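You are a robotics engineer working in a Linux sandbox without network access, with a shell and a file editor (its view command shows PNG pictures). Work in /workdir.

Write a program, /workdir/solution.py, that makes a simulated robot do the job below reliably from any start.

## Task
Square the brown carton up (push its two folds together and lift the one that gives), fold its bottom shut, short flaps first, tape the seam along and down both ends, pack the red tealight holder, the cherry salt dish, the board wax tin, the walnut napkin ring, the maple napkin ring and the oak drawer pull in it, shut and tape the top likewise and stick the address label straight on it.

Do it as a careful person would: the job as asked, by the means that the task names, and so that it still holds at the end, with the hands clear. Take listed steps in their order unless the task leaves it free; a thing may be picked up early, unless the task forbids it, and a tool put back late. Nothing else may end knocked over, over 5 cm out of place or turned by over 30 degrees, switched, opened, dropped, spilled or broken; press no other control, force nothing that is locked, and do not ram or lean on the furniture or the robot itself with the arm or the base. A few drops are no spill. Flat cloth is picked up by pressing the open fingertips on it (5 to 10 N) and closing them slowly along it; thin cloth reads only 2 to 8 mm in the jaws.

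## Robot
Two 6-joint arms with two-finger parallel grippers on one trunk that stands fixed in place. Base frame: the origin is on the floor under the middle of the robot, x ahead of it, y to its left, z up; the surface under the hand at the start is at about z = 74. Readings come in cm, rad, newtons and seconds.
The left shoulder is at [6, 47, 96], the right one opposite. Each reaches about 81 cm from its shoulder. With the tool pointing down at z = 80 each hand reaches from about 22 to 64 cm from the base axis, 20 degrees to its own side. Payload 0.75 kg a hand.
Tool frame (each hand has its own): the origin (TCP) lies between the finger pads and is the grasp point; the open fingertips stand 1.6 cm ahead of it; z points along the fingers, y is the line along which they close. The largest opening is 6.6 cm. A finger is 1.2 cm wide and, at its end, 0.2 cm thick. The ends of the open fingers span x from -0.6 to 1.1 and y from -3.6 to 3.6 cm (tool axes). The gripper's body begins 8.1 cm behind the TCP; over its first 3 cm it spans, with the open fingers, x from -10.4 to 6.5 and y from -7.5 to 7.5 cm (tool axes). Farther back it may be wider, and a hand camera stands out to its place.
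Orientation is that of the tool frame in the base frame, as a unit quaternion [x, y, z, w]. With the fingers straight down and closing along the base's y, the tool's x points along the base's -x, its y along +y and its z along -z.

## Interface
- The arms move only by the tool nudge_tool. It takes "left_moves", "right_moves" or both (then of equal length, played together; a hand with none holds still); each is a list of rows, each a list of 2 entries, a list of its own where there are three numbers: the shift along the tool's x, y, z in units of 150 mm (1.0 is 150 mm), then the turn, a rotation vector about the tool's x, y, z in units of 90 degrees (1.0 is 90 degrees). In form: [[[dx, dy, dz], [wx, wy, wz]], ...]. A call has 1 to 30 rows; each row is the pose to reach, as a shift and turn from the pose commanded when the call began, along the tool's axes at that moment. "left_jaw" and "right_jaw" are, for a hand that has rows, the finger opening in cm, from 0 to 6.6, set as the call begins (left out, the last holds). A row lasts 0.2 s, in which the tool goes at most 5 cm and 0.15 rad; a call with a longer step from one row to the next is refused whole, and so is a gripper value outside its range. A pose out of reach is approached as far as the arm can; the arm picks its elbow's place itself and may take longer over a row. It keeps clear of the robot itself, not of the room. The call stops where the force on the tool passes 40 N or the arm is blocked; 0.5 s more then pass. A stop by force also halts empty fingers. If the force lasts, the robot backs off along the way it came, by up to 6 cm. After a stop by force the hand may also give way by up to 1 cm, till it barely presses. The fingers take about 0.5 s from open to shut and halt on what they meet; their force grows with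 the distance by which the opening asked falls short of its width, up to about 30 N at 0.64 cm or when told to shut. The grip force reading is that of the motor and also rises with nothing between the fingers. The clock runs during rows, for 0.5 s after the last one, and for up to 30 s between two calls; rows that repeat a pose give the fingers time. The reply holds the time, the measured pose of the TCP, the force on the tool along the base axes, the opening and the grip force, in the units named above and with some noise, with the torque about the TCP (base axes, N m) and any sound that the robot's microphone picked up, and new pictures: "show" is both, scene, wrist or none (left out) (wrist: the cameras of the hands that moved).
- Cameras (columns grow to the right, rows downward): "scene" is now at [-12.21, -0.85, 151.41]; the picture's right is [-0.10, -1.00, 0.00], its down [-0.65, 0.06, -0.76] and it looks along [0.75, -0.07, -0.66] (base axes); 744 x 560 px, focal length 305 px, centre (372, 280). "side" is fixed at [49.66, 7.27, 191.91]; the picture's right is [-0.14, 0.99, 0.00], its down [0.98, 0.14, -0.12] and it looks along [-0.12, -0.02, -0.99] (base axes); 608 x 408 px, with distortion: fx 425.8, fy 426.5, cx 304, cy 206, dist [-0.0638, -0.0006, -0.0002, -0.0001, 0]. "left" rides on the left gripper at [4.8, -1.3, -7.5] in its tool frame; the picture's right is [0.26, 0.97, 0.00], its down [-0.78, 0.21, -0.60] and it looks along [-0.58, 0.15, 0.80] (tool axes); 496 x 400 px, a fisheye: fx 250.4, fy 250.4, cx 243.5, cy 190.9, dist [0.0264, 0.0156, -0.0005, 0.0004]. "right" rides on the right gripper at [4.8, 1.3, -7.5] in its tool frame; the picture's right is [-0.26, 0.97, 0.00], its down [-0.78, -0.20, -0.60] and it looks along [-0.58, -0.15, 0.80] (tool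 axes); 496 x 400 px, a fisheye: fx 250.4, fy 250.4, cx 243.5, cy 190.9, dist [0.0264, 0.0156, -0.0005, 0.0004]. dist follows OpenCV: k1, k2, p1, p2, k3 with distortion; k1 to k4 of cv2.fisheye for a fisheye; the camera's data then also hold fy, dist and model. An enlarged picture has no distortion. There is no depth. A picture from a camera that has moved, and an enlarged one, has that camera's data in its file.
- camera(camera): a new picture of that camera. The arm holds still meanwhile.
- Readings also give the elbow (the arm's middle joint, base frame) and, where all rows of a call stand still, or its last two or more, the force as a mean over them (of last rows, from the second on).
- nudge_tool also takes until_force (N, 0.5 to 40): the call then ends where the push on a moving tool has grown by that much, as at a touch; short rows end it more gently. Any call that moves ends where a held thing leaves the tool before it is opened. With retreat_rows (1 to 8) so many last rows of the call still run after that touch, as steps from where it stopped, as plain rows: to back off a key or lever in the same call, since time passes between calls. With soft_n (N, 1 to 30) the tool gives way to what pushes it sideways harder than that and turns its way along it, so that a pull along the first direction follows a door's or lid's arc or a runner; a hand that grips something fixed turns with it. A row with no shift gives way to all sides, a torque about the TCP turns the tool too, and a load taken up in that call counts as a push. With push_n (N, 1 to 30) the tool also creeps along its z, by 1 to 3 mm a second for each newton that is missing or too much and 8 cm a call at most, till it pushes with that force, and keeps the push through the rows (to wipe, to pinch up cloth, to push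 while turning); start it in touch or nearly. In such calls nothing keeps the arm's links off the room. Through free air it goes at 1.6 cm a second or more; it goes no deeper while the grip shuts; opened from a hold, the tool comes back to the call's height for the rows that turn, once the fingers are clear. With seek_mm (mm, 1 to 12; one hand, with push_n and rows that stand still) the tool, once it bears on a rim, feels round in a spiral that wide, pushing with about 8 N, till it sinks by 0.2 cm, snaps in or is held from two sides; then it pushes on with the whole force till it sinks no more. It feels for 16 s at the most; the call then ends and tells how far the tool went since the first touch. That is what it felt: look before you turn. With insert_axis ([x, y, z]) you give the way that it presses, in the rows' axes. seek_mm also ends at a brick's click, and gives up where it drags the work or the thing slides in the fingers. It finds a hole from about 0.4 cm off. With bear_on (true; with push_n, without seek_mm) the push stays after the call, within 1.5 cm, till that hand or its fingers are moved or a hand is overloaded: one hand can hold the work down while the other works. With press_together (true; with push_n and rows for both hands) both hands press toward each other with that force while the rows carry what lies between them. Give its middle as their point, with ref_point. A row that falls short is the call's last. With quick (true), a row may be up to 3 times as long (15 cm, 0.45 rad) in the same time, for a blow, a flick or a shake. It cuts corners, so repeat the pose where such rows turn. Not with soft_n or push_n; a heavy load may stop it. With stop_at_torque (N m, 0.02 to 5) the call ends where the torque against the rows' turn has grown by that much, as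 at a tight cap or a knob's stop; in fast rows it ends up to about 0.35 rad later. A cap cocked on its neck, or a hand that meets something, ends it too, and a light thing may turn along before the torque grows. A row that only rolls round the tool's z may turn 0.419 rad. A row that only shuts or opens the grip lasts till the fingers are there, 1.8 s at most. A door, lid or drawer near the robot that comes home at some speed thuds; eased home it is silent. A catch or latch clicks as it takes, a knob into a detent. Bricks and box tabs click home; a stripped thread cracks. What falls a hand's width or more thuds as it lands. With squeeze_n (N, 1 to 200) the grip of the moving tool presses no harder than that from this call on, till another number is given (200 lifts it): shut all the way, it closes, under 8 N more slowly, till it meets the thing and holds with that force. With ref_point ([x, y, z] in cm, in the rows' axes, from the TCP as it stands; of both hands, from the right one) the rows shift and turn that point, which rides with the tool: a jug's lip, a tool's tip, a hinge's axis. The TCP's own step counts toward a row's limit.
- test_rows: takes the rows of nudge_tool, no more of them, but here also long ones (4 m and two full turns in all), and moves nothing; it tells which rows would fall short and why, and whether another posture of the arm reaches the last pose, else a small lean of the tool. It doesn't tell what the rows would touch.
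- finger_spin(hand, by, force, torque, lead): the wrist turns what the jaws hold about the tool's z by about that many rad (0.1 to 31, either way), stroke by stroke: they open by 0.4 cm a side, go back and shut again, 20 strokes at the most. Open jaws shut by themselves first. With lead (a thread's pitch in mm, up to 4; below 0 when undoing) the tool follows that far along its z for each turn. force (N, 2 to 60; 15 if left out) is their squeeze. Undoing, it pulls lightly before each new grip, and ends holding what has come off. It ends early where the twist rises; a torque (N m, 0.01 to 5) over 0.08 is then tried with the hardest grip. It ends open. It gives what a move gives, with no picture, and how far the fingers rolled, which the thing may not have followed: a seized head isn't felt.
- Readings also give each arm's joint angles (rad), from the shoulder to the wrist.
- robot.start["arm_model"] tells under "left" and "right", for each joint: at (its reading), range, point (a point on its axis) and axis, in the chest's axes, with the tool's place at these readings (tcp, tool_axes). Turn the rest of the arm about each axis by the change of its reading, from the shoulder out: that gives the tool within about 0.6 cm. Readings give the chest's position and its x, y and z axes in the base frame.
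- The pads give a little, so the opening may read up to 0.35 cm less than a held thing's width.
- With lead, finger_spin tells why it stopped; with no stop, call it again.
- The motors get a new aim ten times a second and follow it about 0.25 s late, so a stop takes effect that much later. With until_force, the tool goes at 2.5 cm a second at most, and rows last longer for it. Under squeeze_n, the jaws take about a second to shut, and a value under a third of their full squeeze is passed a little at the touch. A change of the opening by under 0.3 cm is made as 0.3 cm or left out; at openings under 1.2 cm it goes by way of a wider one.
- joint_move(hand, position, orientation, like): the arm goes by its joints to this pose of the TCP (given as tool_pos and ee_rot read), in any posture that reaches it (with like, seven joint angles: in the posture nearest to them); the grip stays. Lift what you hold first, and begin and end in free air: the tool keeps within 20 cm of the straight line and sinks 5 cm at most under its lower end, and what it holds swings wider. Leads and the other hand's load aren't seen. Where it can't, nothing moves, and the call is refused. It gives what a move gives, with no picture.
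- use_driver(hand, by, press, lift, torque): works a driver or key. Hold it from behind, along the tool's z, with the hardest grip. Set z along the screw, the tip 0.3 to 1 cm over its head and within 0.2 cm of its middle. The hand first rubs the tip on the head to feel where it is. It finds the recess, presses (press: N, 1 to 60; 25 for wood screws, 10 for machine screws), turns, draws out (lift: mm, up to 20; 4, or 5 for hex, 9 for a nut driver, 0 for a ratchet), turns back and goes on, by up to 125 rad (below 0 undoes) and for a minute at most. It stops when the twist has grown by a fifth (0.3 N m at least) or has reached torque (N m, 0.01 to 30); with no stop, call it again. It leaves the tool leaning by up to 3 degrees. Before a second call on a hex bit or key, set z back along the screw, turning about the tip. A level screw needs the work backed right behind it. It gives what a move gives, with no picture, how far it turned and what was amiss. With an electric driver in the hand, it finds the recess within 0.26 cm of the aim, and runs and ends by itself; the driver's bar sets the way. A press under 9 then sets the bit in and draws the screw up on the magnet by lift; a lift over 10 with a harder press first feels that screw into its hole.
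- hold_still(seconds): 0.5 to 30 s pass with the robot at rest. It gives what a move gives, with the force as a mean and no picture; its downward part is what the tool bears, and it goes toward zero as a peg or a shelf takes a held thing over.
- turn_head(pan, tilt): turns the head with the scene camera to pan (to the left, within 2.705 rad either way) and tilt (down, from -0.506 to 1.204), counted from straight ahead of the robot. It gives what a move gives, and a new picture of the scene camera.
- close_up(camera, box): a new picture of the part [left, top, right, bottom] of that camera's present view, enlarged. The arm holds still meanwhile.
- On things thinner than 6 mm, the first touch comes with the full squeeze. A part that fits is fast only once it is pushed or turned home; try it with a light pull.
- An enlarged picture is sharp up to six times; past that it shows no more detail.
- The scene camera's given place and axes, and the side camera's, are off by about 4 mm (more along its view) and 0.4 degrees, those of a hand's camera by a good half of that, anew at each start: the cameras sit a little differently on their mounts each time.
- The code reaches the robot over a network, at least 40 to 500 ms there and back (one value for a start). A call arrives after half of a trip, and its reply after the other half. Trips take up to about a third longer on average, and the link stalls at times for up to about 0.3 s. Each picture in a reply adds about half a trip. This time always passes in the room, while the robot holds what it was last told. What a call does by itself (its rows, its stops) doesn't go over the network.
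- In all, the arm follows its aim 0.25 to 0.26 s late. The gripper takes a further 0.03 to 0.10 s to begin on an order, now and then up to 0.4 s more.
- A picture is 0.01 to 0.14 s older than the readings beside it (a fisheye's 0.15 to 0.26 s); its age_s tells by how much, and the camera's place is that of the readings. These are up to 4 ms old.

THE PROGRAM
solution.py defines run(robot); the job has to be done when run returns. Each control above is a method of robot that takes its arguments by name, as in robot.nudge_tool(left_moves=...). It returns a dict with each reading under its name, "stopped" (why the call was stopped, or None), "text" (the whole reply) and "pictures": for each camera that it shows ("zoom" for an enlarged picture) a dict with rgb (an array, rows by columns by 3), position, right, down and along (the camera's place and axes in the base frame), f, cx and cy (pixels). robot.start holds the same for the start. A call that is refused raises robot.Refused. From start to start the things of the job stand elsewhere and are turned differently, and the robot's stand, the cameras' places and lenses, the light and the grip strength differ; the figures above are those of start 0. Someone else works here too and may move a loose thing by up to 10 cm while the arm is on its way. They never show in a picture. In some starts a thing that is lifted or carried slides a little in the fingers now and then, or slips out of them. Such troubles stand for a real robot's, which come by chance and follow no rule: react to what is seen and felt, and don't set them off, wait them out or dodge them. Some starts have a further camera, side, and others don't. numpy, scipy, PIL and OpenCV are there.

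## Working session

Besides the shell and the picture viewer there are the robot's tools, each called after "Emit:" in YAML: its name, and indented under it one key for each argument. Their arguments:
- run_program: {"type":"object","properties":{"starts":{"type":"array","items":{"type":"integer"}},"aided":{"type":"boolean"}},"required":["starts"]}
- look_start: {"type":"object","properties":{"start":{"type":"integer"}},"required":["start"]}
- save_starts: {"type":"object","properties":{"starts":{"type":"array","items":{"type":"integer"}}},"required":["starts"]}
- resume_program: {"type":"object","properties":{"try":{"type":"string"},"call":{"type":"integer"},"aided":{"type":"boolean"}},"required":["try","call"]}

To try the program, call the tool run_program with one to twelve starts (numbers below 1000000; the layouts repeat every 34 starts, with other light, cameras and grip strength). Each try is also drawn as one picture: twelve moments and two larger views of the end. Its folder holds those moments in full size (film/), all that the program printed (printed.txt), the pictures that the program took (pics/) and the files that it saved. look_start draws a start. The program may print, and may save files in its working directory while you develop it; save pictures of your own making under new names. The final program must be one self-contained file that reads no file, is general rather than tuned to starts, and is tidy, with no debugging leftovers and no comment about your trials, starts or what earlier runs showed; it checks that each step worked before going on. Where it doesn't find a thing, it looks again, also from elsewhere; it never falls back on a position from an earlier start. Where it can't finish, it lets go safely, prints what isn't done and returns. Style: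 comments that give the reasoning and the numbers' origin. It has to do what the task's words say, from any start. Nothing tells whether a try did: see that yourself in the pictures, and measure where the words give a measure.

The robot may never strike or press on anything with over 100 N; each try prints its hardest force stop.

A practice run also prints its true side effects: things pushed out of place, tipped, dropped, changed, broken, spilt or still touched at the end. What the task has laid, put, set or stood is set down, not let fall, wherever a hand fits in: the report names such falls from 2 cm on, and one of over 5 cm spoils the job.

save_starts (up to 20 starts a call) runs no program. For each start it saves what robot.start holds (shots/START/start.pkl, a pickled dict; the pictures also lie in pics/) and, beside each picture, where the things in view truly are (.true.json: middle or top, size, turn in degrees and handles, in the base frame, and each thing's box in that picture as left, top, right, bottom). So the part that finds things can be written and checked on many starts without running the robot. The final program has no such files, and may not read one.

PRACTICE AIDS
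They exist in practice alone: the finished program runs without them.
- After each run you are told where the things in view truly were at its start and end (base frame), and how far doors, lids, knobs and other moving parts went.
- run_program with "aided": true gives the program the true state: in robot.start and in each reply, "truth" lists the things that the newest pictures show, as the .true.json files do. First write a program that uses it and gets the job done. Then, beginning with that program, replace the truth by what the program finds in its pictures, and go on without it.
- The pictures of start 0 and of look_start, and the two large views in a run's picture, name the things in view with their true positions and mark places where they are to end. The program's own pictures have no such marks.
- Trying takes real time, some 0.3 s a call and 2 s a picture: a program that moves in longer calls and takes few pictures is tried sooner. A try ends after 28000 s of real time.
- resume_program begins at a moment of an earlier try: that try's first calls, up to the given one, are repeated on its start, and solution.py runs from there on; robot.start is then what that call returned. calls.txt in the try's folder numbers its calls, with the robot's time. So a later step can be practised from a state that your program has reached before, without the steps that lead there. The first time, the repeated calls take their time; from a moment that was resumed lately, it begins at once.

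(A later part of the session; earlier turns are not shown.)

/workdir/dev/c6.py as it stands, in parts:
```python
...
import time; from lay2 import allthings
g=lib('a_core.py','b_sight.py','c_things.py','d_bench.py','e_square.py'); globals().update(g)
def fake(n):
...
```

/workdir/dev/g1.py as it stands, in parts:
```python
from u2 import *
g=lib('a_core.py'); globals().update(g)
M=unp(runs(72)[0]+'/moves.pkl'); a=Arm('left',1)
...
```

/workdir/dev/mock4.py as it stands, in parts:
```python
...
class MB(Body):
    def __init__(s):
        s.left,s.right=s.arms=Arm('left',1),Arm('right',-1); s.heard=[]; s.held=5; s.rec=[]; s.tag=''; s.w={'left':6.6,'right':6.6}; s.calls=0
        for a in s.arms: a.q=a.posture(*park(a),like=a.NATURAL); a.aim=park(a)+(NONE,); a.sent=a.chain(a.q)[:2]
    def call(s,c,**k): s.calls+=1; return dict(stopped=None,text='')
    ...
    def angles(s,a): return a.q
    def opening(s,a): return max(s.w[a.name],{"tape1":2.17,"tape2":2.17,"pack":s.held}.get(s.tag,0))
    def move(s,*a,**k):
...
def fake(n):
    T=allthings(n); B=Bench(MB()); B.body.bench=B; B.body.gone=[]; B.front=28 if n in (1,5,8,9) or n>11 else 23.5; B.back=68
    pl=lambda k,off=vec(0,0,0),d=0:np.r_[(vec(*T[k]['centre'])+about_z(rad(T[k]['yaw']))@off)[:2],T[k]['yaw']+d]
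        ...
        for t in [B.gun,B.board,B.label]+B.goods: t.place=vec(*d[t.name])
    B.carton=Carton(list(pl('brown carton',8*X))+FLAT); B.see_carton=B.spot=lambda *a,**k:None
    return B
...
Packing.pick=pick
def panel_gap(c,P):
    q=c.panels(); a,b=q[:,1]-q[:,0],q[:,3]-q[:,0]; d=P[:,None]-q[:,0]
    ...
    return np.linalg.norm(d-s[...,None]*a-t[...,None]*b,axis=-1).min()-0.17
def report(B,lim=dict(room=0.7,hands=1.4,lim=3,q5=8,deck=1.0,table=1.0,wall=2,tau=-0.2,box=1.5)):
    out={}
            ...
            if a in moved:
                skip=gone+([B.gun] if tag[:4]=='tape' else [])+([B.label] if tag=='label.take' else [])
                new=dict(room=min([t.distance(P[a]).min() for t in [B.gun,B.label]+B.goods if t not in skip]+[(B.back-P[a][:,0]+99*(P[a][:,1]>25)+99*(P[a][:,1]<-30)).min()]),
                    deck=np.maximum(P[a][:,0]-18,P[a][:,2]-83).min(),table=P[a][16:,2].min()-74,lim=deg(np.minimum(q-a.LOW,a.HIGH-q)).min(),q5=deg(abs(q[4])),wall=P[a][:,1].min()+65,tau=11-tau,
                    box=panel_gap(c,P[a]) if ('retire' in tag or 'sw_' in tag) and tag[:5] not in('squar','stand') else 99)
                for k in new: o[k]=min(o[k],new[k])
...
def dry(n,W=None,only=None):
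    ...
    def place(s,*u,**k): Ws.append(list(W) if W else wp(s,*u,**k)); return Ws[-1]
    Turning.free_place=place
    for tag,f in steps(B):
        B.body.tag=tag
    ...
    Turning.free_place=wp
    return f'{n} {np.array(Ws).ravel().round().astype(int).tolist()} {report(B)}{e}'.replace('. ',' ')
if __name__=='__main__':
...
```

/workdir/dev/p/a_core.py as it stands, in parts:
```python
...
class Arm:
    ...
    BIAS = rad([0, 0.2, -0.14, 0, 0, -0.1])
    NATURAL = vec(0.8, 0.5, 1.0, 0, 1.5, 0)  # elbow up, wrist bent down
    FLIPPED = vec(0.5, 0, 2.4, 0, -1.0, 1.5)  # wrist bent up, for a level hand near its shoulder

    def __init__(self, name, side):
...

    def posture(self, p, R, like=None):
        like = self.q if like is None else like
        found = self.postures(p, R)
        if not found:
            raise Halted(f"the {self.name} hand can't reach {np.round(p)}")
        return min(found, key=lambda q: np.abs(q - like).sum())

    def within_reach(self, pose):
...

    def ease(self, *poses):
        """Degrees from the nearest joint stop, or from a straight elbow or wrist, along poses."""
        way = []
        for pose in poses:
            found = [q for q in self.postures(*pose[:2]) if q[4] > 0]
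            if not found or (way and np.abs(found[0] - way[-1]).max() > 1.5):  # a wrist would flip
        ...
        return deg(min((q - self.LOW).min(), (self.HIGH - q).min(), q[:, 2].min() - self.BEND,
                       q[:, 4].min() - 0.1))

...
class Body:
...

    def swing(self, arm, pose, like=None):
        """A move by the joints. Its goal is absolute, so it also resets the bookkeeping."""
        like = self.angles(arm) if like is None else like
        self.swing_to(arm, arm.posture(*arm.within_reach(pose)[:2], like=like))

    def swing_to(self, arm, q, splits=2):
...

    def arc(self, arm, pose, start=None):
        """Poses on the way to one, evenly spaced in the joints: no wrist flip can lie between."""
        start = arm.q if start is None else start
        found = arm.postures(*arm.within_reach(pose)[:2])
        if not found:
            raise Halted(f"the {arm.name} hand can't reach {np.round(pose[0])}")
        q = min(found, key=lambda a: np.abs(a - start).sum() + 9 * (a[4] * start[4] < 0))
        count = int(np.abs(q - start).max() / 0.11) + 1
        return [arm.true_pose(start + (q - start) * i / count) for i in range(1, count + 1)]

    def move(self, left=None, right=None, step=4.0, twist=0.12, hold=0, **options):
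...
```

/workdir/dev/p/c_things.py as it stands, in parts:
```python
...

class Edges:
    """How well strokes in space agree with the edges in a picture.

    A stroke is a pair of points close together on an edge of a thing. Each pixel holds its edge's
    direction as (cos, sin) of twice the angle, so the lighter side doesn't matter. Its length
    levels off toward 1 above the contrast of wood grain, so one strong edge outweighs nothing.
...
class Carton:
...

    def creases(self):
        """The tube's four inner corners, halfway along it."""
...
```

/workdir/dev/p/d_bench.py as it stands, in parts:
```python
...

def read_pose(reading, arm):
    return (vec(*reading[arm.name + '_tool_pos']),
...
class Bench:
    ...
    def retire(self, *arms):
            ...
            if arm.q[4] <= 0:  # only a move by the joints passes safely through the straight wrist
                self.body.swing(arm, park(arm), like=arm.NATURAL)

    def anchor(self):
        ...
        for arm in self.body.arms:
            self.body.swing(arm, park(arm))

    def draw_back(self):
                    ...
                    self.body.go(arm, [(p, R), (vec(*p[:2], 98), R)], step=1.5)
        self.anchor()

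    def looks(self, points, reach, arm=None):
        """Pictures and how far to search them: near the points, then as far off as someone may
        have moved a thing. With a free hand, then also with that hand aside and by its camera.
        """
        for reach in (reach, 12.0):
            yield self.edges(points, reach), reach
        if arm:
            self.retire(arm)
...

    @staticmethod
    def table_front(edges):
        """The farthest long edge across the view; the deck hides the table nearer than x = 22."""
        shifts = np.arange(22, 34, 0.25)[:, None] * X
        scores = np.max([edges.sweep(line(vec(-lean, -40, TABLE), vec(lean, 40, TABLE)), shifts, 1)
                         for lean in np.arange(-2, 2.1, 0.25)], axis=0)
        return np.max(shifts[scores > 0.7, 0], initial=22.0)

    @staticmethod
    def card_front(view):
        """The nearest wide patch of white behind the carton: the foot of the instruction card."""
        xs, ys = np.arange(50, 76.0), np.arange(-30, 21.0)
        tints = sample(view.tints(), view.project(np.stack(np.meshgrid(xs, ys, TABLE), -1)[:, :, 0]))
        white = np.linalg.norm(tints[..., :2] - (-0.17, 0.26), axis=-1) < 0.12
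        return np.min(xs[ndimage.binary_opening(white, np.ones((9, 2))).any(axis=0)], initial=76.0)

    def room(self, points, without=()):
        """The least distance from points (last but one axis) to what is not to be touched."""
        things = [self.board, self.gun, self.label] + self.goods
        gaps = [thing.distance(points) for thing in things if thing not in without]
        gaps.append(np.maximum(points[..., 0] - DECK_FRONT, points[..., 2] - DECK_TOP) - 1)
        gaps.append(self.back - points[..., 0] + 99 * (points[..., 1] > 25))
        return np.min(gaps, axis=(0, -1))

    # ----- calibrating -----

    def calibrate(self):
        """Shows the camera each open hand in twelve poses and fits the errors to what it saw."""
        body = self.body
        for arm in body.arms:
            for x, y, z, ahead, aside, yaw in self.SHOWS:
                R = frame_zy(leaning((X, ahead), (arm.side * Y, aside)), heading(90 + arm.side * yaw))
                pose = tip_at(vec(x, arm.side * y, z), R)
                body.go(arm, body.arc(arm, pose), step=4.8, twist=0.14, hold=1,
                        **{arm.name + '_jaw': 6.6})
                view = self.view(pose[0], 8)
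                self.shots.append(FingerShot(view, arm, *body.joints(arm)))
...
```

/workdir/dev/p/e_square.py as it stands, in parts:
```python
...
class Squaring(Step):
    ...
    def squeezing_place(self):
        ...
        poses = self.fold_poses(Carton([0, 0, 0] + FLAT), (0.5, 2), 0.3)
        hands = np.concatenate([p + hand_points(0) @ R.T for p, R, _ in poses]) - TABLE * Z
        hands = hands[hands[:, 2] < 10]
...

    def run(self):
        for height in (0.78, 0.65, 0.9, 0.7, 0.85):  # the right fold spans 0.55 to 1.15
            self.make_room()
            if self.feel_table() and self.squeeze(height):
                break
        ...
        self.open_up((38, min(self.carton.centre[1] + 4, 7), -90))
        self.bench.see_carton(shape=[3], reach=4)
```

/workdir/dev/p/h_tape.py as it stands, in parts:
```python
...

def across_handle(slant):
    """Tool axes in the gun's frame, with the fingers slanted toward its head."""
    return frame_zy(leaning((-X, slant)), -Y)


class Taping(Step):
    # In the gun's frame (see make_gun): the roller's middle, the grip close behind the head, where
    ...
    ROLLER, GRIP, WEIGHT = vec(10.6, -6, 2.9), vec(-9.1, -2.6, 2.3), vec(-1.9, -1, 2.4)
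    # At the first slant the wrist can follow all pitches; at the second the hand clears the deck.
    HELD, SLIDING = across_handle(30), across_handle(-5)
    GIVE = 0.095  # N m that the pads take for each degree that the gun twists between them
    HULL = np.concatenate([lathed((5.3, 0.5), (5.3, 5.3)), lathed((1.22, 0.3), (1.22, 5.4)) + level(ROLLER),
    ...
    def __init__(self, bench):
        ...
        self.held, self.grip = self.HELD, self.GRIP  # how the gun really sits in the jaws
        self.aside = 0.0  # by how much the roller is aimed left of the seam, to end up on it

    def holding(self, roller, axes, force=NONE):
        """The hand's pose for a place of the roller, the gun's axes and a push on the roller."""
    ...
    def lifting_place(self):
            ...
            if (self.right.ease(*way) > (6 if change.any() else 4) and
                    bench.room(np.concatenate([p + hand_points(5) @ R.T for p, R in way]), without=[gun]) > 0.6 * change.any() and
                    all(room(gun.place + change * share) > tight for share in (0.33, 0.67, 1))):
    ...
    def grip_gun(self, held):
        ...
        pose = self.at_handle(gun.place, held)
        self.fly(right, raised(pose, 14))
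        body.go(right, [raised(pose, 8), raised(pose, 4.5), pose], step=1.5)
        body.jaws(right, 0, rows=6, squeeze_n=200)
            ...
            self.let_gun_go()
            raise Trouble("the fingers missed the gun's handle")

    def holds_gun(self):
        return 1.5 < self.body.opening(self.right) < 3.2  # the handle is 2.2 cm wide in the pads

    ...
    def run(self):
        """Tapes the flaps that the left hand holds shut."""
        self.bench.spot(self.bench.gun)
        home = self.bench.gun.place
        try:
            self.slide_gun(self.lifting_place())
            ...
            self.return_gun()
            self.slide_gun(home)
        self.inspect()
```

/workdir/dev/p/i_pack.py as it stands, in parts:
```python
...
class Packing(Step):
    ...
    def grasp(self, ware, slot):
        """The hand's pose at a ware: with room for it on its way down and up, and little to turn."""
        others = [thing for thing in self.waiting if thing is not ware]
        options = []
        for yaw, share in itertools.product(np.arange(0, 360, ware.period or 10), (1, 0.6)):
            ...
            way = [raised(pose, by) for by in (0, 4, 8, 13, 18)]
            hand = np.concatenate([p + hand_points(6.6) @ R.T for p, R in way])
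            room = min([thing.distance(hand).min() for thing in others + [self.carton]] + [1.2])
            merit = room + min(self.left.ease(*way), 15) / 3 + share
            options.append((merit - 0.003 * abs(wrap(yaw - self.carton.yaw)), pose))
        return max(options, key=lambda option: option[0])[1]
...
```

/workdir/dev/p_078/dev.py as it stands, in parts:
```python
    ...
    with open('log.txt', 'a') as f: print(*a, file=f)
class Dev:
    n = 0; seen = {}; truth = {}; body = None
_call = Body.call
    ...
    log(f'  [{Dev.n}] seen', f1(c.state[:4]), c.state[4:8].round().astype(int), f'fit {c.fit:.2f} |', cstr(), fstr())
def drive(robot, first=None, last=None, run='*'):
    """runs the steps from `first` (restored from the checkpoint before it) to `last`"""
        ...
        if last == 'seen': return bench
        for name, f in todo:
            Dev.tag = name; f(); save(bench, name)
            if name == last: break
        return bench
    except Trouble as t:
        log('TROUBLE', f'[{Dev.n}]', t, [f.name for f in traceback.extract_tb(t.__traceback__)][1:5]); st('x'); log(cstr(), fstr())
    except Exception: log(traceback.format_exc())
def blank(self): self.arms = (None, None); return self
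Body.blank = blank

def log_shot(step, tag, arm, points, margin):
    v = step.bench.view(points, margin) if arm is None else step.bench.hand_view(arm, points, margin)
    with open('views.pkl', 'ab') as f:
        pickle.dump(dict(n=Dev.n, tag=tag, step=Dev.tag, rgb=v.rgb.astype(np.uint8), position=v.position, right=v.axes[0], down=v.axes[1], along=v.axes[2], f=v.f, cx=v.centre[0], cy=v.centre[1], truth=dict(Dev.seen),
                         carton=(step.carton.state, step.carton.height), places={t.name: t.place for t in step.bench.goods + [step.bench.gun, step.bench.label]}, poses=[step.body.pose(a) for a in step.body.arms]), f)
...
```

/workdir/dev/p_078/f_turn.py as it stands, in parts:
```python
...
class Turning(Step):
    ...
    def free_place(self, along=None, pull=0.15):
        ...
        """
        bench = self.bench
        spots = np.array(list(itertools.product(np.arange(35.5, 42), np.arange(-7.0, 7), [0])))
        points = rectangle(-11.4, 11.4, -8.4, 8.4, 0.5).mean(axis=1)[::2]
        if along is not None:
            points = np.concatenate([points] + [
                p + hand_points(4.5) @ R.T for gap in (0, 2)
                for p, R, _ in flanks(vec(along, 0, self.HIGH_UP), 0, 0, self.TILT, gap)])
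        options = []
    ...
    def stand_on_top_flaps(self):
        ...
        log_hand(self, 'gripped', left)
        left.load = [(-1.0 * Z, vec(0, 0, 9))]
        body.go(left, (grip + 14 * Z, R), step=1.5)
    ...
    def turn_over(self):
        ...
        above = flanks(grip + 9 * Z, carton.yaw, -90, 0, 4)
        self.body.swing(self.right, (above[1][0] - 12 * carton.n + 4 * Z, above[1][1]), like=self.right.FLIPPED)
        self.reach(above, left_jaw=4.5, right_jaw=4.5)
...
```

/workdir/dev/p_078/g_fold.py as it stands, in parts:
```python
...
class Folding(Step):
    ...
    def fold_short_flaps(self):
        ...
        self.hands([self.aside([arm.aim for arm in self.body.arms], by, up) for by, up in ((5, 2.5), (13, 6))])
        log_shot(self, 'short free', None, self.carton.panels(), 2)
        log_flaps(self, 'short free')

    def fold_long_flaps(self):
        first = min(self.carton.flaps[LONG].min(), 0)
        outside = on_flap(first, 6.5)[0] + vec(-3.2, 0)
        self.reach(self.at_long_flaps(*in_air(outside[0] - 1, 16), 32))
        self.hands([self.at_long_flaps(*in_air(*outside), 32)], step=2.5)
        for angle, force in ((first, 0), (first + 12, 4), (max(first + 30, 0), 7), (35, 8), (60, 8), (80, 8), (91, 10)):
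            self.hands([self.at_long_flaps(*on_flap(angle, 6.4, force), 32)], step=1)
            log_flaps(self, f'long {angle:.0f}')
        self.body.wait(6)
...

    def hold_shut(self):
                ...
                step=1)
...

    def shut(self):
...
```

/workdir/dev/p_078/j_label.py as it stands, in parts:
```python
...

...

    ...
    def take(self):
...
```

```bash
cd /workdir/dev/p; python3 - <<'EOF'
def sub(f, a, b):
    s=open(f).read(); assert s.count(a)==1,(f,a,s.count(a)); open(f,'w').write(s.replace(a,b))
# ---- gun home
sub('h_tape.py','''        self.aside = 0.0  # by how much the roller is aimed left of the seam, to end up on it
''','''        self.aside = 0.0  # by how much the roller is aimed left of the seam, to end up on it
        self.home = None  # where the gun lay when the hand first took it
''')
sub('h_tape.py','''        self.fly(right, raised(pose, 14))
        body.go(right, [raised(pose, 8), raised(pose, 4.5), pose], step=1.5)''','''        self.fly(right, raised(pose, 14), right_jaw=5)
        body.go(right, [raised(pose, 8), raised(pose, 4.5), pose], step=1.5)''')
sub('h_tape.py','''            raise Trouble("the fingers missed the gun's handle")
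''','''            raise Trouble("the fingers missed the gun's handle")
        if self.home is None:
            self.home = gun.place
''')
sub('h_tape.py','''        self.bench.spot(self.bench.gun)
        home = self.bench.gun.place
        try:''','''        self.bench.spot(self.bench.gun)
        try:''')
sub('h_tape.py','''            self.slide_gun(home)
''','''            if self.home is not None:
                self.slide_gun(self.home)
''')
# ---- carton variants
sub('c_things.py','''    def creases(self):''','''    def variants(self):
        """What the carton may look like after a step that broke off."""
        if self.height is None:
            return [self.changed(3, corner) for corner in (2, 25, 50, 70, 90)]
        return [self.changed([4, 5, 6, 7], flaps * 2)
                for flaps in ([-45, 0], [0, 0], [-30, 88], [0, 88], [52, 88], [90, 90])]

    def creases(self):''')
# ---- folding
sub('g_fold.py','''        log_shot(self, 'short free', None, self.carton.panels(), 2)
        log_flaps(self, 'short free')
''','''        log_flaps(self, 'short free')

    def short_flaps_down(self):
        self.bench.carton = self.carton.changed([5, 7], 88)
        edges = self.bench.see_carton()
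        for flap in SHORT:
            down, up = (max(self.carton.flap_fit(edges, flap, angle) for angle in angles)
                        for angles in (range(76, 125, 4), range(-20, 60, 4)))
            log(f'  flap {flap} down {down:.2f} up {up:.2f}')
            if up > down + 0.1:
                self.bench.carton = self.carton.changed(4 + flap, 0)
        return self.carton.flaps[SHORT].min() > 0
''')
sub('g_fold.py','''        for angle, force in ((first, 0), (first + 12, 4), (max(first + 30, 0), 7), (35, 8), (60, 8), (80, 8), (91, 10)):
            self.hands([self.at_long_flaps(*on_flap(angle, 6.4, force), 32)], step=1)
            log_flaps(self, f'long {angle:.0f}')
        self.body.wait(6)
        self.hands([self.at_long_flaps(*in_air(*spot), 30) for spot in ((4.5, 4), (2, 8), (-4, 13))], step=2)
''','''
        def push(*stages, **options):
            self.hands([self.at_long_flaps(*on_flap(angle, 6.4, force), 32) for angle, force in stages],
                       step=1, **options)
            log_flaps(self, f'long {stages[-1]}')

        push((first, 0), (first + 12, 4), (max(first + 30, 0), 7))
        # At 25 degrees they meet the edges of short flaps that aren't quite level, and have to
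        # wedge them down. The hands stay 1 cm farther apart than aimed, or 3 if that hasn't worked.
        for force in (8, 13, 18, 23):
            push((35, force), hold=2)
            if (self.body.lag(self.left) - self.body.lag(self.right)) @ self.carton.n < 1.8:
                break
        else:
            push((first, 0))
            raise Trouble('the long flaps jam on the short ones')
        push((60, 8), (80, 8), (91, 10))
        self.body.wait(6)
        self.hands([self.at_long_flaps(*in_air(*spot), 30) for spot in ((4.5, 4), (2, 8), (-4, 13))], step=2)
        self.bench.carton = self.carton.changed([4, 6], 52)
''')
sub('g_fold.py','''        log_shot(self, 'held', None, self.carton.panels(), 2); log_flaps(self, 'held'); log_hand(self, 'held', self.left)
        self.bench.carton = carton.changed([3, 4, 5, 6, 7], 90)

    def shut(self):
        self.fold_short_flaps()
        self.fold_long_flaps()
        self.hold_shut()
''','''        log_flaps(self, 'held'); log_hand(self, 'held', self.left)
        self.bench.carton = carton.changed([3, 4, 5, 6, 7], 90)
        self.bench.see_carton()

    def shut(self):
        if self.carton.flaps[LONG].max() < 25:  # else an earlier attempt has got beyond this
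            self.fold_short_flaps()
            if not self.short_flaps_down():
                raise Trouble('a short flap has stayed up')
        self.fold_long_flaps()
        self.hold_shut()
''')
# ---- label
sub('j_label.py','''        body.swing(right, tip_at(spot - 4 * way + 12 * Z, R), like=right.FLIPPED)''','''        body.swing(right, tip_at(spot - 4 * way + 14 * Z, R), like=right.FLIPPED)''')
sub('j_label.py','(6.5, 9), (4, 14))]','(6.5, 9), (4, 17))]')
sub('j_label.py','middle - 1.5 * way + 16 * Z - 18 * carton.n','middle - 1.5 * way + 19 * Z - 18 * carton.n')
sub('j_label.py','''        log_shot(self, 'label stuck', None, middle, 10)
        log_label(self, 'stuck')

    def run(self):
        self.take()
        self.stick()
''','''        log_label(self, 'stuck')

    def inspect(self):
        """By how much the label on the carton is turned from the seam, or None if none is there."""
        edges = self.bench.see_carton(arm=self.left)
        carton, label = self.carton, make_label()
        label.marks, label.spots = rectangle(-5, 5, -3.5, 3.5, 0), label.spots * vec(1, 1, 0)
        label.period, label.foot = 180, carton.top[2] - TABLE
        place, merit = label.find(edges, carton.top - self.ASIDE * carton.n, (5, 5))
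        log('  label', place.round(1), f'{merit:.2f} off {wrap(place[2] - carton.yaw, 180):.1f}'); log_view(self, 'label stuck', edges.view)
        return wrap(place[2] - carton.yaw, 180) if merit > 0.4 else None

    def run(self):
        if self.slant is None or self.inspect() is None:  # an earlier attempt may have left it there
            self.take()
            self.stick()
        askew = self.inspect()
        if askew is None:
            raise Trouble("the label isn't on the carton")
        if abs(askew) > 5:
            print(f'The label is {abs(askew):.0f} degrees askew.')
''')
sub('j_label.py','carton.top - 4.1 * carton.n + 0.1 * Z','carton.top - self.ASIDE * carton.n + 0.1 * Z')
sub('j_label.py','''peel bar
''','''peel bar
    ASIDE = 4.1  # from the seam to the middle of a long flap, where the instruction card shows it
''')
# ---- squaring / standing checks
sub('e_square.py','''    def run(self):
        for height in''','''    def run(self):
        if self.carton.corner > 80:  # an earlier attempt has done it after all
            return
        for height in''')
sub('e_square.py','''        self.bench.see_carton(shape=[3], reach=4)
''','''        self.bench.see_carton(shape=[3], reach=4, arm=self.left)
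        if self.carton.corner < 75:
            raise Trouble('the carton has sprung back')
''')
sub('f_turn.py','''        left.load = [(-1.0 * Z, vec(0, 0, 9))]''','''        if body.opening(left) < 0.15:
            body.jaws(left, 5)
            raise Trouble('the fingers missed the flap')
        left.load = [(-1.0 * Z, vec(0, 0, 9))]''')
s=open('dev.py').read()
s=s.replace("class Dev:\n    n = 0;","class Dev:\n    far = -3.3; n = 0;")
s=s.replace('''def log_shot(step, tag, arm, points, margin):
    v = step.bench.view(points, margin) if arm is None else step.bench.hand_view(arm, points, margin)
''','''def log_shot(step, tag, arm, points, margin):
    log_view(step, tag, step.bench.view(points, margin) if arm is None else step.bench.hand_view(arm, points, margin))
def log_view(step, tag, v):
''')
s=s.replace('''        for name, f in todo:
            Dev.tag = name; f(); save(bench, name)
''','''        for name, f in todo:
            Dev.tag = name
            for attempt in range(tries):
                try:
                    if attempt: bench.regain()
                    f(); break
                except Trouble as t:
                    log('RETRY', f'[{Dev.n}]', t, [f.name for f in traceback.extract_tb(t.__traceback__)][1:6]); st('x'); log(cstr(), fstr())
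                    if attempt == tries - 1: raise
            save(bench, name)
''').replace("last=None, run='*'):","last=None, run='*', tries=3):")
open('dev.py','w').write(s)
sub('d_bench.py','''        self.anchor()

    def looks(''','''        self.anchor()

    def regain(self):
        """Makes ready for another attempt at a step."""
        self.draw_back()
        if self.carton:
            self.see_carton(reach=4, others=self.carton.variants(), arm=self.body.left)

    def looks(''')
open('k_job.py','w').write('''

def steps(bench):
    turning, folding, taping = Turning(bench), Folding(bench), Taping(bench)

    def seal():
        folding.shut()
        taping.run()

    return [('square', Squaring(bench).run), ('stand', turning.stand_on_top_flaps), ('tape1', seal),
            ('over', turning.turn_over), ('spread', folding.spread_long_flaps),
            ('pack', Packing(bench).run), ('tape2', seal), ('label', Labelling(bench).run)]
''')
s=open('../mock4.py').read()
s=s.replace("SKIP=(","class Dev: far=-3.3; seen={'red tape gun':{'centre':0}}\ng['Dev']=Dev\nSKIP=(")
s=s.replace("B.see_carton=B.spot=lambda *a,**k:None","B.spot=B.spot_ware=B.hand_view=lambda *a,**k:None; B.see_carton=lambda *a,**k:Edges(None)")
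s=s.replace('''{"tape1":2.17,"tape2":2.17,"pack":s.held}''','''{"tape1":2.17*(a.name=='right'),"tape2":2.17*(a.name=='right'),"pack":s.held,"stand":.3}''')
s=s.replace("def panel_gap","""class Edges:
    view=None
    def __init__(s,v): pass
g['Edges']=Edges; Thing.traced=lambda s,*a:(s.place,1); Taping.measure_gun=lambda s:None; Taping.redness=lambda s,v,p:np.ones(3); Folding.short_flaps_down=lambda s:True; Labelling.inspect=lambda s:0
def panel_gap""")
s=s.replace("if ('retire' in tag or 'sw_' in tag) and","if ('retire' in tag or 'sw_' in tag or tag[:4]=='pack') and")
s=s.replace("skip=gone+([B.gun] if tag[:4]=='tape' else [])","skip=gone+([B.gun] if tag[:4]=='tape' and a.name=='right' and 'flaps' not in tag else [])")
s=s.replace("    Turning.free_place=place\n","    Turning.free_place=place; G=[]; g['log']=lambda *a:G.append(a[2].tolist()) if a[0]=='  gun' else 0\n")
s=s.replace("{report(B)}","gun{G[:1]} {report(B)}")
open('../mock4.py','w').write(s)
EOF
cd ..; time OMP_NUM_THREADS=1 python3 mock4.py 2>&1 | cut -c1-420
```

```text
0 [36, 0, -30, 38, 0, -21, 36, 0, -30] gun[[0, 0, 0]] pack.pack box=0.3; pack.put room=-1.6 box=0.3; tape2.lay_stri tau=-0.2
1 [36, 0, -30, 38, 0, -21, 36, 0, -30] gun[[0, 0, 0]] pack.pack box=0.3; pack.put room=0.3 box=0.3; tape2.lay_stri tau=-0.2
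2 [36, 0, -30, 38, 0, -21, 36, 0, -30] gun[[0, 0, 0]] pack.pack box=0.3; pack.put box=0.3; tape2.lay_stri tau=-0.2; label.take room=0.5
3 [36, 0, -30, 38, 0, -21, 36, 0, -30] gun[[6, 0, -8]] over.quarter_t room=0.5; pack.pack box=0.3; pack.put box=0.3; tape2.lay_stri tau=-0.2
4 [36, 0, -30, 38, 0, -21, 36, 0, -30] gun[[0, 0, 0]] pack.pack box=0.3; pack.put box=0.3; tape2.lay_stri tau=-0.2
5 [36, 0, -30, 38, 0, -21, 36, 0, -30] gun[[0, 0, 0]] pack.pack box=0.3; pack.put box=0.3; tape2.lay_stri tau=-0.2
6 [36, 0, -30, 38, 0, -21, 36, 0, -30] gun[[0, 0, 0]] pack.pick deck=0.1; pack.pack deck=0.1 box=0.3; pack.put box=0.3; tape2.lay_stri tau=-0.2
7 [36, 0, -30, 38, 0, -21, 36, 0, -30] gun[[0, 0, 0]] pack.pack box=0.3; pack.put box=0.3; tape2.lay_stri tau=-0.2
8 [36, 0, -30, 38, 0, -21, 36, 0, -30] gun[[0, 0, 0]] pack.pack box=0.3; pack.put box=0.3; tape2.lay_stri tau=-0.2
9 [36, 0, -30, 38, 0, -21, 36, 0, -30] gun[[0, 0, 0]] pack.pack box=0.3; pack.put box=0.3; tape2.lay_stri tau=-0.2
10 [36, 0, -30, 38, 0, -21, 36, 0, -30] gun[[0, 0, 0]] pack.pack box=0.3; pack.put box=0.3; tape2.lay_stri tau=-0.2
11 [36, 0, -30, 38, 0, -21, 36, 0, -30] gun[[0, 0, 0]] pack.pack box=0.3; pack.put box=0.3; tape2.lay_stri tau=-0.2
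12 [36, 0, -30, 38, 0, -21, 36, 0, -30] gun[[0, 2, -16]] tape1.grip_gun lim=0.2; pack.pack box=0.3; pack.put box=0.3; tape2.grip_gun lim=0.2; label.sw_take wall=-0.4 !tape1.grip_gun: the right hand can't reach [ 42 -44  81.] !tape2.grip_gun: the right hand can't reach [ 42 -44  81.]
13 [36, 0, -30, 38, 0, -21, 36, 0, -30] gun[[3, 4, 0]] pack.pack box=0.3; pack.put box=0.3; tape2.lay_stri tau=-0.2
14 [36, 0, -30, 40, 0, -24, 36, 2, -30] gun[[2, 0, 0]] over.quarter_t room=0.5; over.slide room=0.6; pack.pack box=0.3; pack.put box=0.3; tape2.lay_stri tau=-0.7
15 [36, 0, -30, 40, -3, -27, 36, 0, -30] gun[[1, 0, -24]] tape1.grip_gun lim=0.8; tape1.slide_gu lim=0.8; tape1.let_gun_ lim=0.8; tape1.take_gun wall=-0.4; tape1.lay_stri wall=1.7; tape1.return_g wall=-0.4 !over.slide: the left hand can't reach [49  6 84.]
16 [36, 0, -30, 38, 0, -21, 36, 0, -30] gun[[6, 2, 0]] over.quarter_t room=0.5; over.slide room=0.3; pack.pack box=0.3; pack.put room=-2.8 box=0.3; tape2.lay_stri tau=-0.2
17 [36, 0, -30, 40, 1, -27, 36, 4, -30] gun[[9, 0, 0]] over.quarter_t room=0.5; over.slide room=-0.9; pack.pack box=0.3; pack.put box=0.3; tape2.lay_stri tau=-1.1
18 [36, 0, -30, 36, 0, -15, 36, 0, -30] gun[[2, 0, -8]] pack.pack box=0.3; pack.put room=-3.2 box=0.3; tape2.lay_stri tau=-0.2
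19 [36, 0, -30, 38, 0, -21, 36, 0, -30] gun[[4, 2, -8]] pack.pick room=-1.3; pack.pack room=-1.3 box=0.3; pack.put room=0.4 box=0.3; tape2.lay_stri tau=-0.2; label.sw_stick wall=1.0
20 [36, 0, -30, 38, 0, -18, 36, 0, -30] gun[[1, 0, -16]] tape1.take_gun wall=1.8; tape1.return_g wall=1.8; pack.pick room=-2.7; pack.pack room=-1.6 box=0.3; pack.put room=-2.8 box=0.3; tape2.take_gun wall=1.8; tape2.lay_stri tau=-0.2; tape2.return_g wall=1.8
21 [36, 0, -30, 36, 0, -15, 36, -1, -30] gun[[9, 4, -8]] pack.pick room=-7.7 lim=1.7; pack.pack room=-7.7 box=0.8; pack.put room=-4.5 box=0.6; label.sw_take wall=-0.1 !pack.pick: the left hand can't reach [64 16 93.]
22 [36, 0, -30, 38, 0, -21, 36, 0, -30] gun[[-1, 0, -16]] pack.pick room=0.6; pack.pack box=0.3; pack.put room=0.0 box=0.3; tape2.lay_stri tau=-0.2; label.sw_take wall=1.3 !label.take: the right wrist would flip near [ 57 -51  84.]
23 [36, 0, -30, 38, 0, -21, 36, 0, -30] gun[[0, 0, -16]] pack.pack box=0.3; pack.put box=0.3; tape2.lay_stri tau=-0.2
24 [36, 0, -30, 40, 1, -27, 36, 4, -30] gun[[10, 0, 0]] over.quarter_t room=0.5; over.slide room=-0.9; pack.pack box=0.3; pack.put box=0.3; tape2.lay_stri tau=-1.1; label.take lim=2.8
25 [36, 0, -30, 38, 0, -21, 36, 0, -30] gun[[2, 4, 0]] pack.pack box=0.3; pack.put box=0.3; tape2.lay_stri tau=-0.2
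26 [36, 0, -30, 38, 0, -21, 36, 0, -30] gun[[0, 0, 0]] pack.pick room=-2.8; pack.pack box=0.3; pack.put room=-3.1 box=0.3; tape2.lay_stri tau=-0.2; label.take q5=7.2
27 [36, 0, -30, 38, 0, -21, 36, 0, -30] gun[[0, 0, 0]] pack.pack box=0.3; pack.put box=0.3; tape2.lay_stri tau=-0.2
28 [36, 0, -30, 38, 0, -21, 36, 0, -30] gun[[-1, 0, -24]] pack.pick room=-1.1; pack.pack room=-1.1 box=0.3; pack.put box=0.3; label.sw_take wall=-6.9; label.take wall=-8.2; label.sw_stick wall=-6.9 !tape1.grip_gun: the right hand can't reach [ 38 -44  90.] !tape2.grip_gun: the right hand can't reach [ 38 -44  90.]
29 [36, 0, -30, 36, 0, -15, 38, 1, -30] gun[[0, 0, -16]] tape1.grip_gun lim=2.6; tape1.slide_gu lim=2.6; tape1.let_gun_ lim=2.6; tape1.take_gun wall=0.8; tape1.return_g wall=0.8; over.slide room=0.5; pack.pick box=-0.1; pack.pack box=-0.1; pack.put box=0.3; tape2.grip_gun lim=2.6; tape2.slide_gu lim=2.6; tape2.let_gun_ lim=2.6; tape2.take_gun wall=0.8; tape2.lay_stri tau=-0.4; tape2.return_g wall=0.8; label.sw_take w
30 [36, 0, -30, 38, 0, -21, 36, 0, -30] gun[[-1, 0, -8]] pack.pick room=-4.1; pack.pack room=-4.1 box=0.3; pack.put room=-1.9 box=0.3; tape2.lay_stri tau=-0.2
31 [36, 0, -30, 38, 0, -21, 36, 0, -30] gun[[4, 0, -8]] pack.pick box=1.5; pack.pack box=0.3; pack.put box=0.3; tape2.lay_stri tau=-0.2
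32 [36, 0, -30, 38, 0, -21, 36, 0, -30] gun[[4, 0, 0]] over.quarter_t room=0.5; over.slide room=-0.4; pack.pack box=0.3; pack.put box=0.3; tape2.lay_stri tau=-0.2
33 [36, 0, -30, 38, 0, -21, 36, 0, -30] gun[[0, 0, 0]] pack.pick room=-2.0; pack.pack box=0.3; pack.put room=-3.1 box=0.3; tape2.lay_stri tau=-0.2
real	2m1.319s
user	3m55.970s
sys	0m2.740s
```

```bash
cd /workdir/dev; cat lay2.py | head -20; python3 - <<'EOF'
from lay2 import allthings
for n in (0,21,30):
    T=allthings(n)
    print(n,[(k,t['centre'],t.get('size')) for k,t in T.items() if 'card' in k or 'wall' in k and 'carton' not in k or 'board' in k])
print(list(allthings(0)))
EOF
cat fronts/0; echo; grep -o "'front': [0-9.]*, 'back': [0-9.]*" fronts/*
```

```text
import sys; sys.path.insert(0,'/workdir/dev')
from layouts import *
from u2 import *
def allthings(n):
    T=things(n)
    for k in (n+34,n+68,n+102):
        for a,b in things(k).items(): T.setdefault(a,b)
    for r in glob.glob(f'/workdir/runs/07*_start{n}'):
        try:
            for a,b in unp(r+'/pics.pkl')[1]['truth'].items(): T.setdefault(a,b)
        except Exception: pass
    if 'brown carton' not in T:
        t=T['brown carton back wall']; ax=-np.array(t['axis']); yaw=np.degrees(np.arctan2(ax[1],ax[0]))-90; u=np.array([np.cos(np.radians(yaw)),np.sin(np.radians(yaw)),0])
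        T['brown carton']=dict(centre=list(np.array(t['centre'])-16*u),yaw=yaw)
    return T
if __name__=='__main__':
    S=2.6; ims=[]; names=set()
    for n in range(34):
        im=np.full((int(75*S),int(130*S),3),255,np.uint8)
        P=lambda x,y:(int((65-y)*S),int((90-x)*S))
0 [('board wax tin', [48.1, 38.3, 76.3], [5.5, 5.5, 2.3]), ('order board', [57.7, 39.9, 74.6], [18.0, 26.0, 1.2])]
21 [('board wax tin', [63.4, 16.3, 76.3], [5.5, 5.5, 2.3]), ('order board', [56.5, 23.2, 74.6], [18.0, 26.0, 1.2])]
30 [('board wax tin', [57.9, 24.9, 76.3], [5.5, 5.5, 2.3]), ('order board', [57.8, 34.6, 74.6], [18.0, 26.0, 1.2])]
['brown carton', 'red tealight holder', 'brown carton inside', 'cherry salt dish', 'board wax tin', 'walnut napkin ring', 'maple napkin ring', 'oak drawer pull', 'address label', 'brown carton back bottom flap', 'brown carton back wall', 'brown carton front bottom flap', 'brown carton left bottom flap', 'brown carton left wall', 'brown carton back top flap', 'brown carton front top flap', 'red tape gun', 'label feeder', 'order board', 'brown carton left top flap']
{'front': 23.0, 'back': 69.0, 'tape gun': [46.9, -26.12, 4.75], 'board of goods': [57.05, 39.98, 126.5], 'address label': [54.85, -46.12, 2.0], 'cherry salt dish': [61.35, 48.6, 0.0], 'red tealight holder': [52.68, 31.28, 36.0], 'board wax tin': [47.45, 38.33, 0.0], 'walnut napkin ring': [66.55, 41.53, 0.0], 'oak drawer pull': [59.7, 36.43, 0.0], 'maple napkin ring': [54.45, 43.47, 0.0]}
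fronts/0:'front': 23.0, 'back': 69.0
fronts/1:'front': 27.75, 'back': 73.0
fronts/10:'front': 23.25, 'back': 70.0
fronts/11:'front': 23.0, 'back': 70.0
fronts/12:'front': 27.75, 'back': 74.0
fronts/2:'front': 23.25, 'back': 71.0
fronts/27:'front': 23.25, 'back': 70.0
fronts/3:'front': 22.5, 'back': 65.0
fronts/4:'front': 23.0, 'back': 69.0
fronts/5:'front': 28.25, 'back': 72.0
fronts/7:'front': 23.5, 'back': 69.0
fronts/8:'front': 28.25, 'back': 76.0
fronts/9:'front': 26.75, 'back': 74.0
```

View /workdir/start0/pics/000_scene.png

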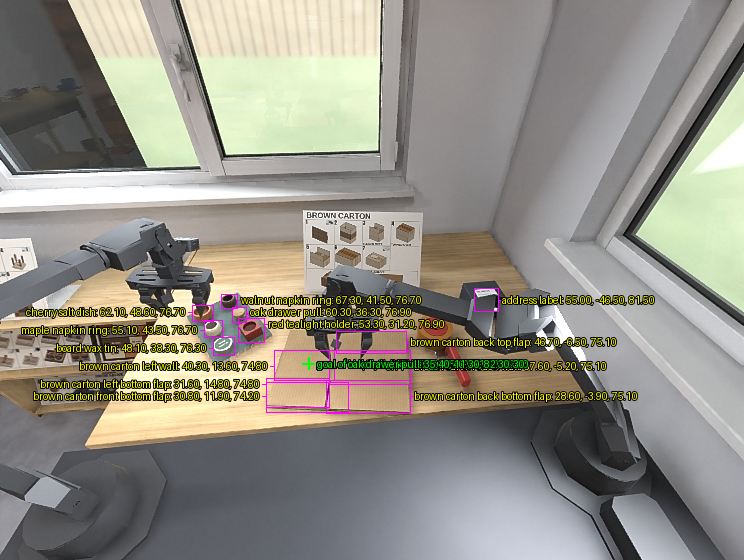

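```bash
cd /workdir/dev/p; python3 - <<'EOF'
def sub(f, a, b):
    s=open(f).read(); assert s.count(a)==1,(f,a,s.count(a)); open(f,'w').write(s.replace(a,b))
sub('a_core.py','''    def ease(self, *poses):
        """Degrees from the nearest joint stop, or from a straight elbow or wrist, along poses."""
        way = []
        for pose in poses:
            found = [q for q in self.postures(*pose[:2]) if q[4] > 0]''','''    def ease(self, *poses, bend=1):
        """Degrees from the nearest joint stop, or from a straight elbow or wrist, along poses.

        The wrist is bent down, or up with a bend of -1.
        """
        way = []
        for pose in poses:
            found = [q for q in self.postures(*pose[:2]) if q[4] * bend > 0]''')
sub('a_core.py','q[:, 4].min() - 0.1))','np.abs(q[:, 4]).min() - 0.1))')
sub('d_bench.py','''        gaps.append(self.back - points[..., 0] + 99 * (points[..., 1] > 25))
''','''        gaps.append(self.back - points[..., 0] + 99 * (np.abs(points[..., 1] + 4) > 29))
        gaps.append(points[..., 1] - self.label.place[1] + 15)  # a wall may stand right of the feeder
''')
sub('d_bench.py','''def read_pose(''','''def swept(poses, opening):
    """The same points for a hand in some poses."""
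    return np.concatenate([pose[0] + hand_points(opening) @ pose[1].T for pose in poses])


def read_pose(''')
sub('e_square.py',"np.concatenate([p + hand_points(0) @ R.T for p, R, _ in poses]) - TABLE * Z","swept(poses, 0) - TABLE * Z")
sub('f_turn.py','''            points = np.concatenate([points] + [
                p + hand_points(4.5) @ R.T for gap in (0, 2)
                for p, R, _ in flanks(vec(along, 0, self.HIGH_UP), 0, 0, self.TILT, gap)])''','''            points = np.concatenate([points] + [
                swept(flanks(vec(along, 0, self.HIGH_UP), 0, 0, self.TILT, gap), 4.5) for gap in (0, 2)])''')
sub('i_pack.py','''        others = [thing for thing in self.waiting if thing is not ware]
''','''        bench = self.bench
        without = [bench.board, ware] + [thing for thing in bench.goods if thing not in self.waiting]
''')
sub('i_pack.py','''            hand = np.concatenate([p + hand_points(6.6) @ R.T for p, R in way])
            room = min([thing.distance(hand).min() for thing in others + [self.carton]] + [1.2])
            merit = room + min(self.left.ease(*way), 15) / 3 + share
''','''            hand = swept(way, 6.6)
            room = min(bench.room(hand, without), self.carton.distance(hand).min(), 1.2)
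            merit = 2 * room + min(self.left.ease(*way), 15) / 3 + share
''')
sub('h_tape.py','''def across_handle(slant):
    """Tool axes in the gun's frame, with the fingers slanted toward its head."""
    return frame_zy(leaning((-X, slant)), -Y)


''','')
sub('h_tape.py','''    # At the first slant the wrist can follow all pitches; at the second the hand clears the deck.
    HELD, SLIDING = across_handle(30), across_handle(-5)
''','''    # Tool axes in the gun's frame. Slanted toward the head, the fingers let the wrist follow all
    # pitches. Upright, they keep the hand off the deck wherever the gun lies.
    HELD, SLIDING = frame_zy(leaning((-X, 30)), -Y), DOWN
''')
sub('h_tape.py','''bench.room(np.concatenate([p + hand_points(5) @ R.T for p, R in way]), without=[gun]) > 0.6 * change.any()''','''bench.room(swept(way, 5), without=[gun]) > 0.6 * change.any()''')
s=open('j_label.py').read()
a=s.index('    def nipping('); b=s.index('    def stick(')
s=s[:a]+'''    @staticmethod
    def nipping(way, slant, tilt):
        """One finger over the other, for a label that points along a way and is tilted down."""
        ahead = turn(Z, slant) @ way
        return turn(left_of(way), tilt) @ frame_zx(ahead, -left_of(ahead))

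    def peeling(self, slant, tilt):
        """Poses down to the label's free end (four), and back and up from it."""
        label = self.bench.label
        way, spot = heading(label.place[2]), label.at(self.NIP)
        return [tip_at(spot - back * way + up * Z, self.nipping(way, slant, tilt)) for back, up in (
            (4, 14), (4, 7), (3.5, 0.5), (0, 0), (1, 0.5), (3, 1.5), (5.5, 4), (6.5, 9), (4, 17))]

    def take(self):
        body, right, label = self.body, self.right, self.bench.label
        self.bench.spot(label)
        # The slant keeps the wrist off the wall beside the feeder, and within reach at the carton.
        options = []
        for slant, tilt, bend in itertools.product(range(-15, -51, -5), range(20, 41, 5), (1, -1)):
            way = self.peeling(slant, tilt)
            room = self.bench.room(swept(way, 2.6), without=[label])
            merit = min(right.ease(*way, bend=bend), 10) + 3 * min(room, 2) + 0.05 * (slant - 2 * abs(tilt - 30))
            options.append((merit, slant, tilt, bend))
        _, self.slant, tilt, bend = max(options)
        log('  label at', label.place.round(1), np.round(max(options), 1))
        way = self.peeling(self.slant, tilt)
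        body.swing(right, way[0], bend)
        body.go(right, way[1:3], step=2, right_jaw=2.6)
        log_shot(self, 'label near', None, label.points(), 3)
        body.go(right, way[3], step=1)
        body.jaws(right, 0, rows=6, squeeze_n=200)
        log_label(self, 'nipped')
        body.go(right, way[4:], step=0.7)
        log_label(self, 'peeled')

'''+s[b:]
s=s.replace("self.nipping(way, 35)","self.nipping(way, self.slant, 35)")
s=s.replace("body.swing(right, beside, like=max(right.postures(*beside[:2]), key=lambda q: q[4]))","body.swing(right, beside)")
open('j_label.py','w').write(s)
sub('a_core.py','''    def swing(self, arm, pose, like=None):
        """A move by the joints. Its goal is absolute, so it also resets the bookkeeping."""
        like = self.angles(arm) if like is None else like
        self.swing_to(arm, arm.posture(*arm.within_reach(pose)[:2], like=like))
''','''    def swing(self, arm, pose, bend=1):
        """A move by the joints, which may also change the wrist's bend (see Arm.ease).

        Its goal is absolute, so it also resets the bookkeeping.
        """
        self.swing_to(arm, arm.posture(*arm.within_reach(pose)[:2], bend=bend))
''')
sub('a_core.py','''    def posture(self, p, R, like=None):
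        like = self.q if like is None else like
        found = self.postures(p, R)
        if not found:
            raise Halted(f"the {self.name} hand can't reach {np.round(p)}")
        return min(found, key=lambda q: np.abs(q - like).sum())
''','''    def posture(self, p, R, like=None, bend=0):
        """Of those, the one with the wrist bent as asked (see ease), else the nearest to some angles."""
        like = self.q if like is None else like
        found = self.postures(p, R)
        if not found:
            raise Halted(f"the {self.name} hand can't reach {np.round(p)}")
        return min(found, key=lambda q: (q[4] * bend < 0, np.abs(q - like).sum()))
''')
sub('a_core.py','''    NATURAL = vec(0.8, 0.5, 1.0, 0, 1.5, 0)  # elbow up, wrist bent down
    FLIPPED = vec(0.5, 0, 2.4, 0, -1.0, 1.5)  # wrist bent up, for a level hand near its shoulder
''','')
sub('a_core.py','''    def arc(self, arm, pose, start=None):
        """Poses on the way to one, evenly spaced in the joints: no wrist flip can lie between."""
        start = arm.q if start is None else start
        found = arm.postures(*arm.within_reach(pose)[:2])
        if not found:
            raise Halted(f"the {arm.name} hand can't reach {np.round(pose[0])}")
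        q = min(found, key=lambda a: np.abs(a - start).sum() + 9 * (a[4] * start[4] < 0))
        count = int(np.abs(q - start).max() / 0.11) + 1
        return [arm.true_pose(start + (q - start) * i / count) for i in range(1, count + 1)]
''','''    @staticmethod
    def arc(arm, pose):
        """Poses on the way to one, evenly spaced in the joints: no wrist flip can lie between."""
        change = arm.posture(*arm.within_reach(pose)[:2], bend=arm.q[4]) - arm.q
        count = int(np.abs(change).max() / 0.11) + 1
        return [arm.true_pose(arm.q + change * i / count) for i in range(1, count + 1)]
''')
sub('d_bench.py','self.body.swing(arm, park(arm), like=arm.NATURAL)','self.body.swing(arm, park(arm))')
sub('f_turn.py','''above[1][1]), like=self.right.FLIPPED)''','''above[1][1]), bend=-1)''')
s=open('../mock4.py').read()
s=s.replace("a.posture(*park(a),like=a.NATURAL)","a.posture(*park(a),like=np.zeros(6),bend=1)")
s=s.replace("wall=P[a][:,1].min()+65","wall=P[a][:,1].min()-B.label.place[1]+16")
s=s.replace("tau=-0.2,box=1.5","tau=-0.5,box=1.5").replace("if ('retire' in tag or 'sw_' in tag or tag[:4]=='pack') and","if ('retire' in tag or 'sw_' in tag or (tag[:4]=='pack' and (p[2]>90 or 'pick' in tag))) and")
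s=s.replace("B.front=28 if n in (1,5,8,9) or n>11 else 23.5; B.back=68","B.front=28 if n in (1,5,8,9) or n>11 else 23.5; B.back=72")
s=s.replace("if a[0]=='  gun' else 0","if a[0] in('  gun','  label at') else 0").replace("gun{G[:1]}","gun{G[:1]} lab{G[-1][1:]}")
open('../mock4.py','w').write(s)
EOF
cd ..; time OMP_NUM_THREADS=1 python3 mock4.py 2>&1 | sed 's/\[36, 0, -30, 38, 0, -21, 36, 0, -30\]//; s/gun\[\[0, 0, 0\]\]//; s/\.0\b//g' | cut -c1-330
```

```text
0   lab[-15, 30, 1] pack.put room=-1.6
1   lab[-15, 30, 1] pack.pick lim=0.4; pack.pack lim=3
2   lab[-15, 40, 1] 
3  gun[[6, 0, -8]] lab[-15, 30, 1] over.quarter_t room=0.5
4   lab[-15, 30, 1] tape1.return_g wall=0.2; tape2.return_g wall=-0
5   lab[-15, 30, 1] 
6   lab[-15, 30, 1] 
7   lab[-15, 30, 1] 
8   lab[-15, 30, 1] 
9   lab[-20, 30, 1] 
10   lab[-15, 30, 1] 
11   lab[-25, 30, 1] 
12  gun[[0, 2, -16]] lab[-20, 30, 1] 
13  gun[[3, 4, 0]] lab[-20, 30, 1] 
14 [36, 0, -30, 40, 0, -24, 36, 2, -30] gun[[2, 0, 0]] lab[-15, 30, 1] tape1.return_g wall=1; over.quarter_t room=0.5; over.slide room=0.6; tape2.lay_stri tau=-0.7
15 [36, 0, -30, 40, -3, -27, 36, 0, -30] gun[[1, 0, -24]] lab[0, -24]  !over.slide: the left hand can't reach [49  6 84.]
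16  gun[[6, 2, 0]] lab[-15, 35, 1] over.quarter_t room=0.5; over.slide room=0.3
17 [36, 0, -30, 40, 1, -27, 36, 4, -30] gun[[9, 0, 0]] lab[-15, 35, 1] over.quarter_t room=0.5; over.slide room=-0.9; tape2.lay_stri tau=-1.1
18 [36, 0, -30, 36, 0, -15, 36, 0, -30] gun[[2, 0, -8]] lab[-15, 30, 1] 
19  gun[[4, 2, -8]] lab[-15, 30, -1] 
20 [36, 0, -30, 38, 0, -18, 36, 0, -30] gun[[1, 0, -16]] lab[-15, 30, 1] 
21 [36, 0, -30, 36, 0, -15, 36, -1, -30] gun[[9, 4, -8]] lab[-25, 35, 1] pack.pick lim=0.4; pack.pack lim=2.9 !pack.pick: the left hand can't reach [63 16 93.]
22   lab[-25, 30, 1] tape1.return_g tau=-0.7; tape2.return_g tau=-0.7
23  gun[[0, 0, -16]] lab[-15, 30, 1] 
24 [36, 0, -30, 40, 1, -27, 36, 4, -30] gun[[10, 0, 0]] lab[-25, 40, 1] over.quarter_t room=0.5; over.slide room=-0.9; tape2.lay_stri tau=-1.1
25  gun[[2, 4, 0]] lab[-15, 30, -1] 
26   lab[-15, 25, -1] 
27   lab[-15, 30, 1] tape1.return_g wall=0.3; tape2.return_g wall=0.1
28  gun[[-1, 0, -24]] lab[-25, 30, 1] 
29 [36, 0, -30, 36, 0, -15, 38, 1, -30] gun[[0, 0, -16]] lab[-15, 30, 1] over.slide room=0.5; pack.pick box=-0.2; pack.pack box=-0
30   lab[-15, 30, 1] 
31  gun[[4, 0, -8]] lab[-15, 30, 1] pack.pick box=1.5
32  gun[[4, 0, 0]] lab[-15, 30, 1] over.quarter_t room=0.5; over.slide room=-0.4
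33   lab[-15, 30, 1] 
real	1m42.942s
user	3m21.269s
sys	0m1.599s
```

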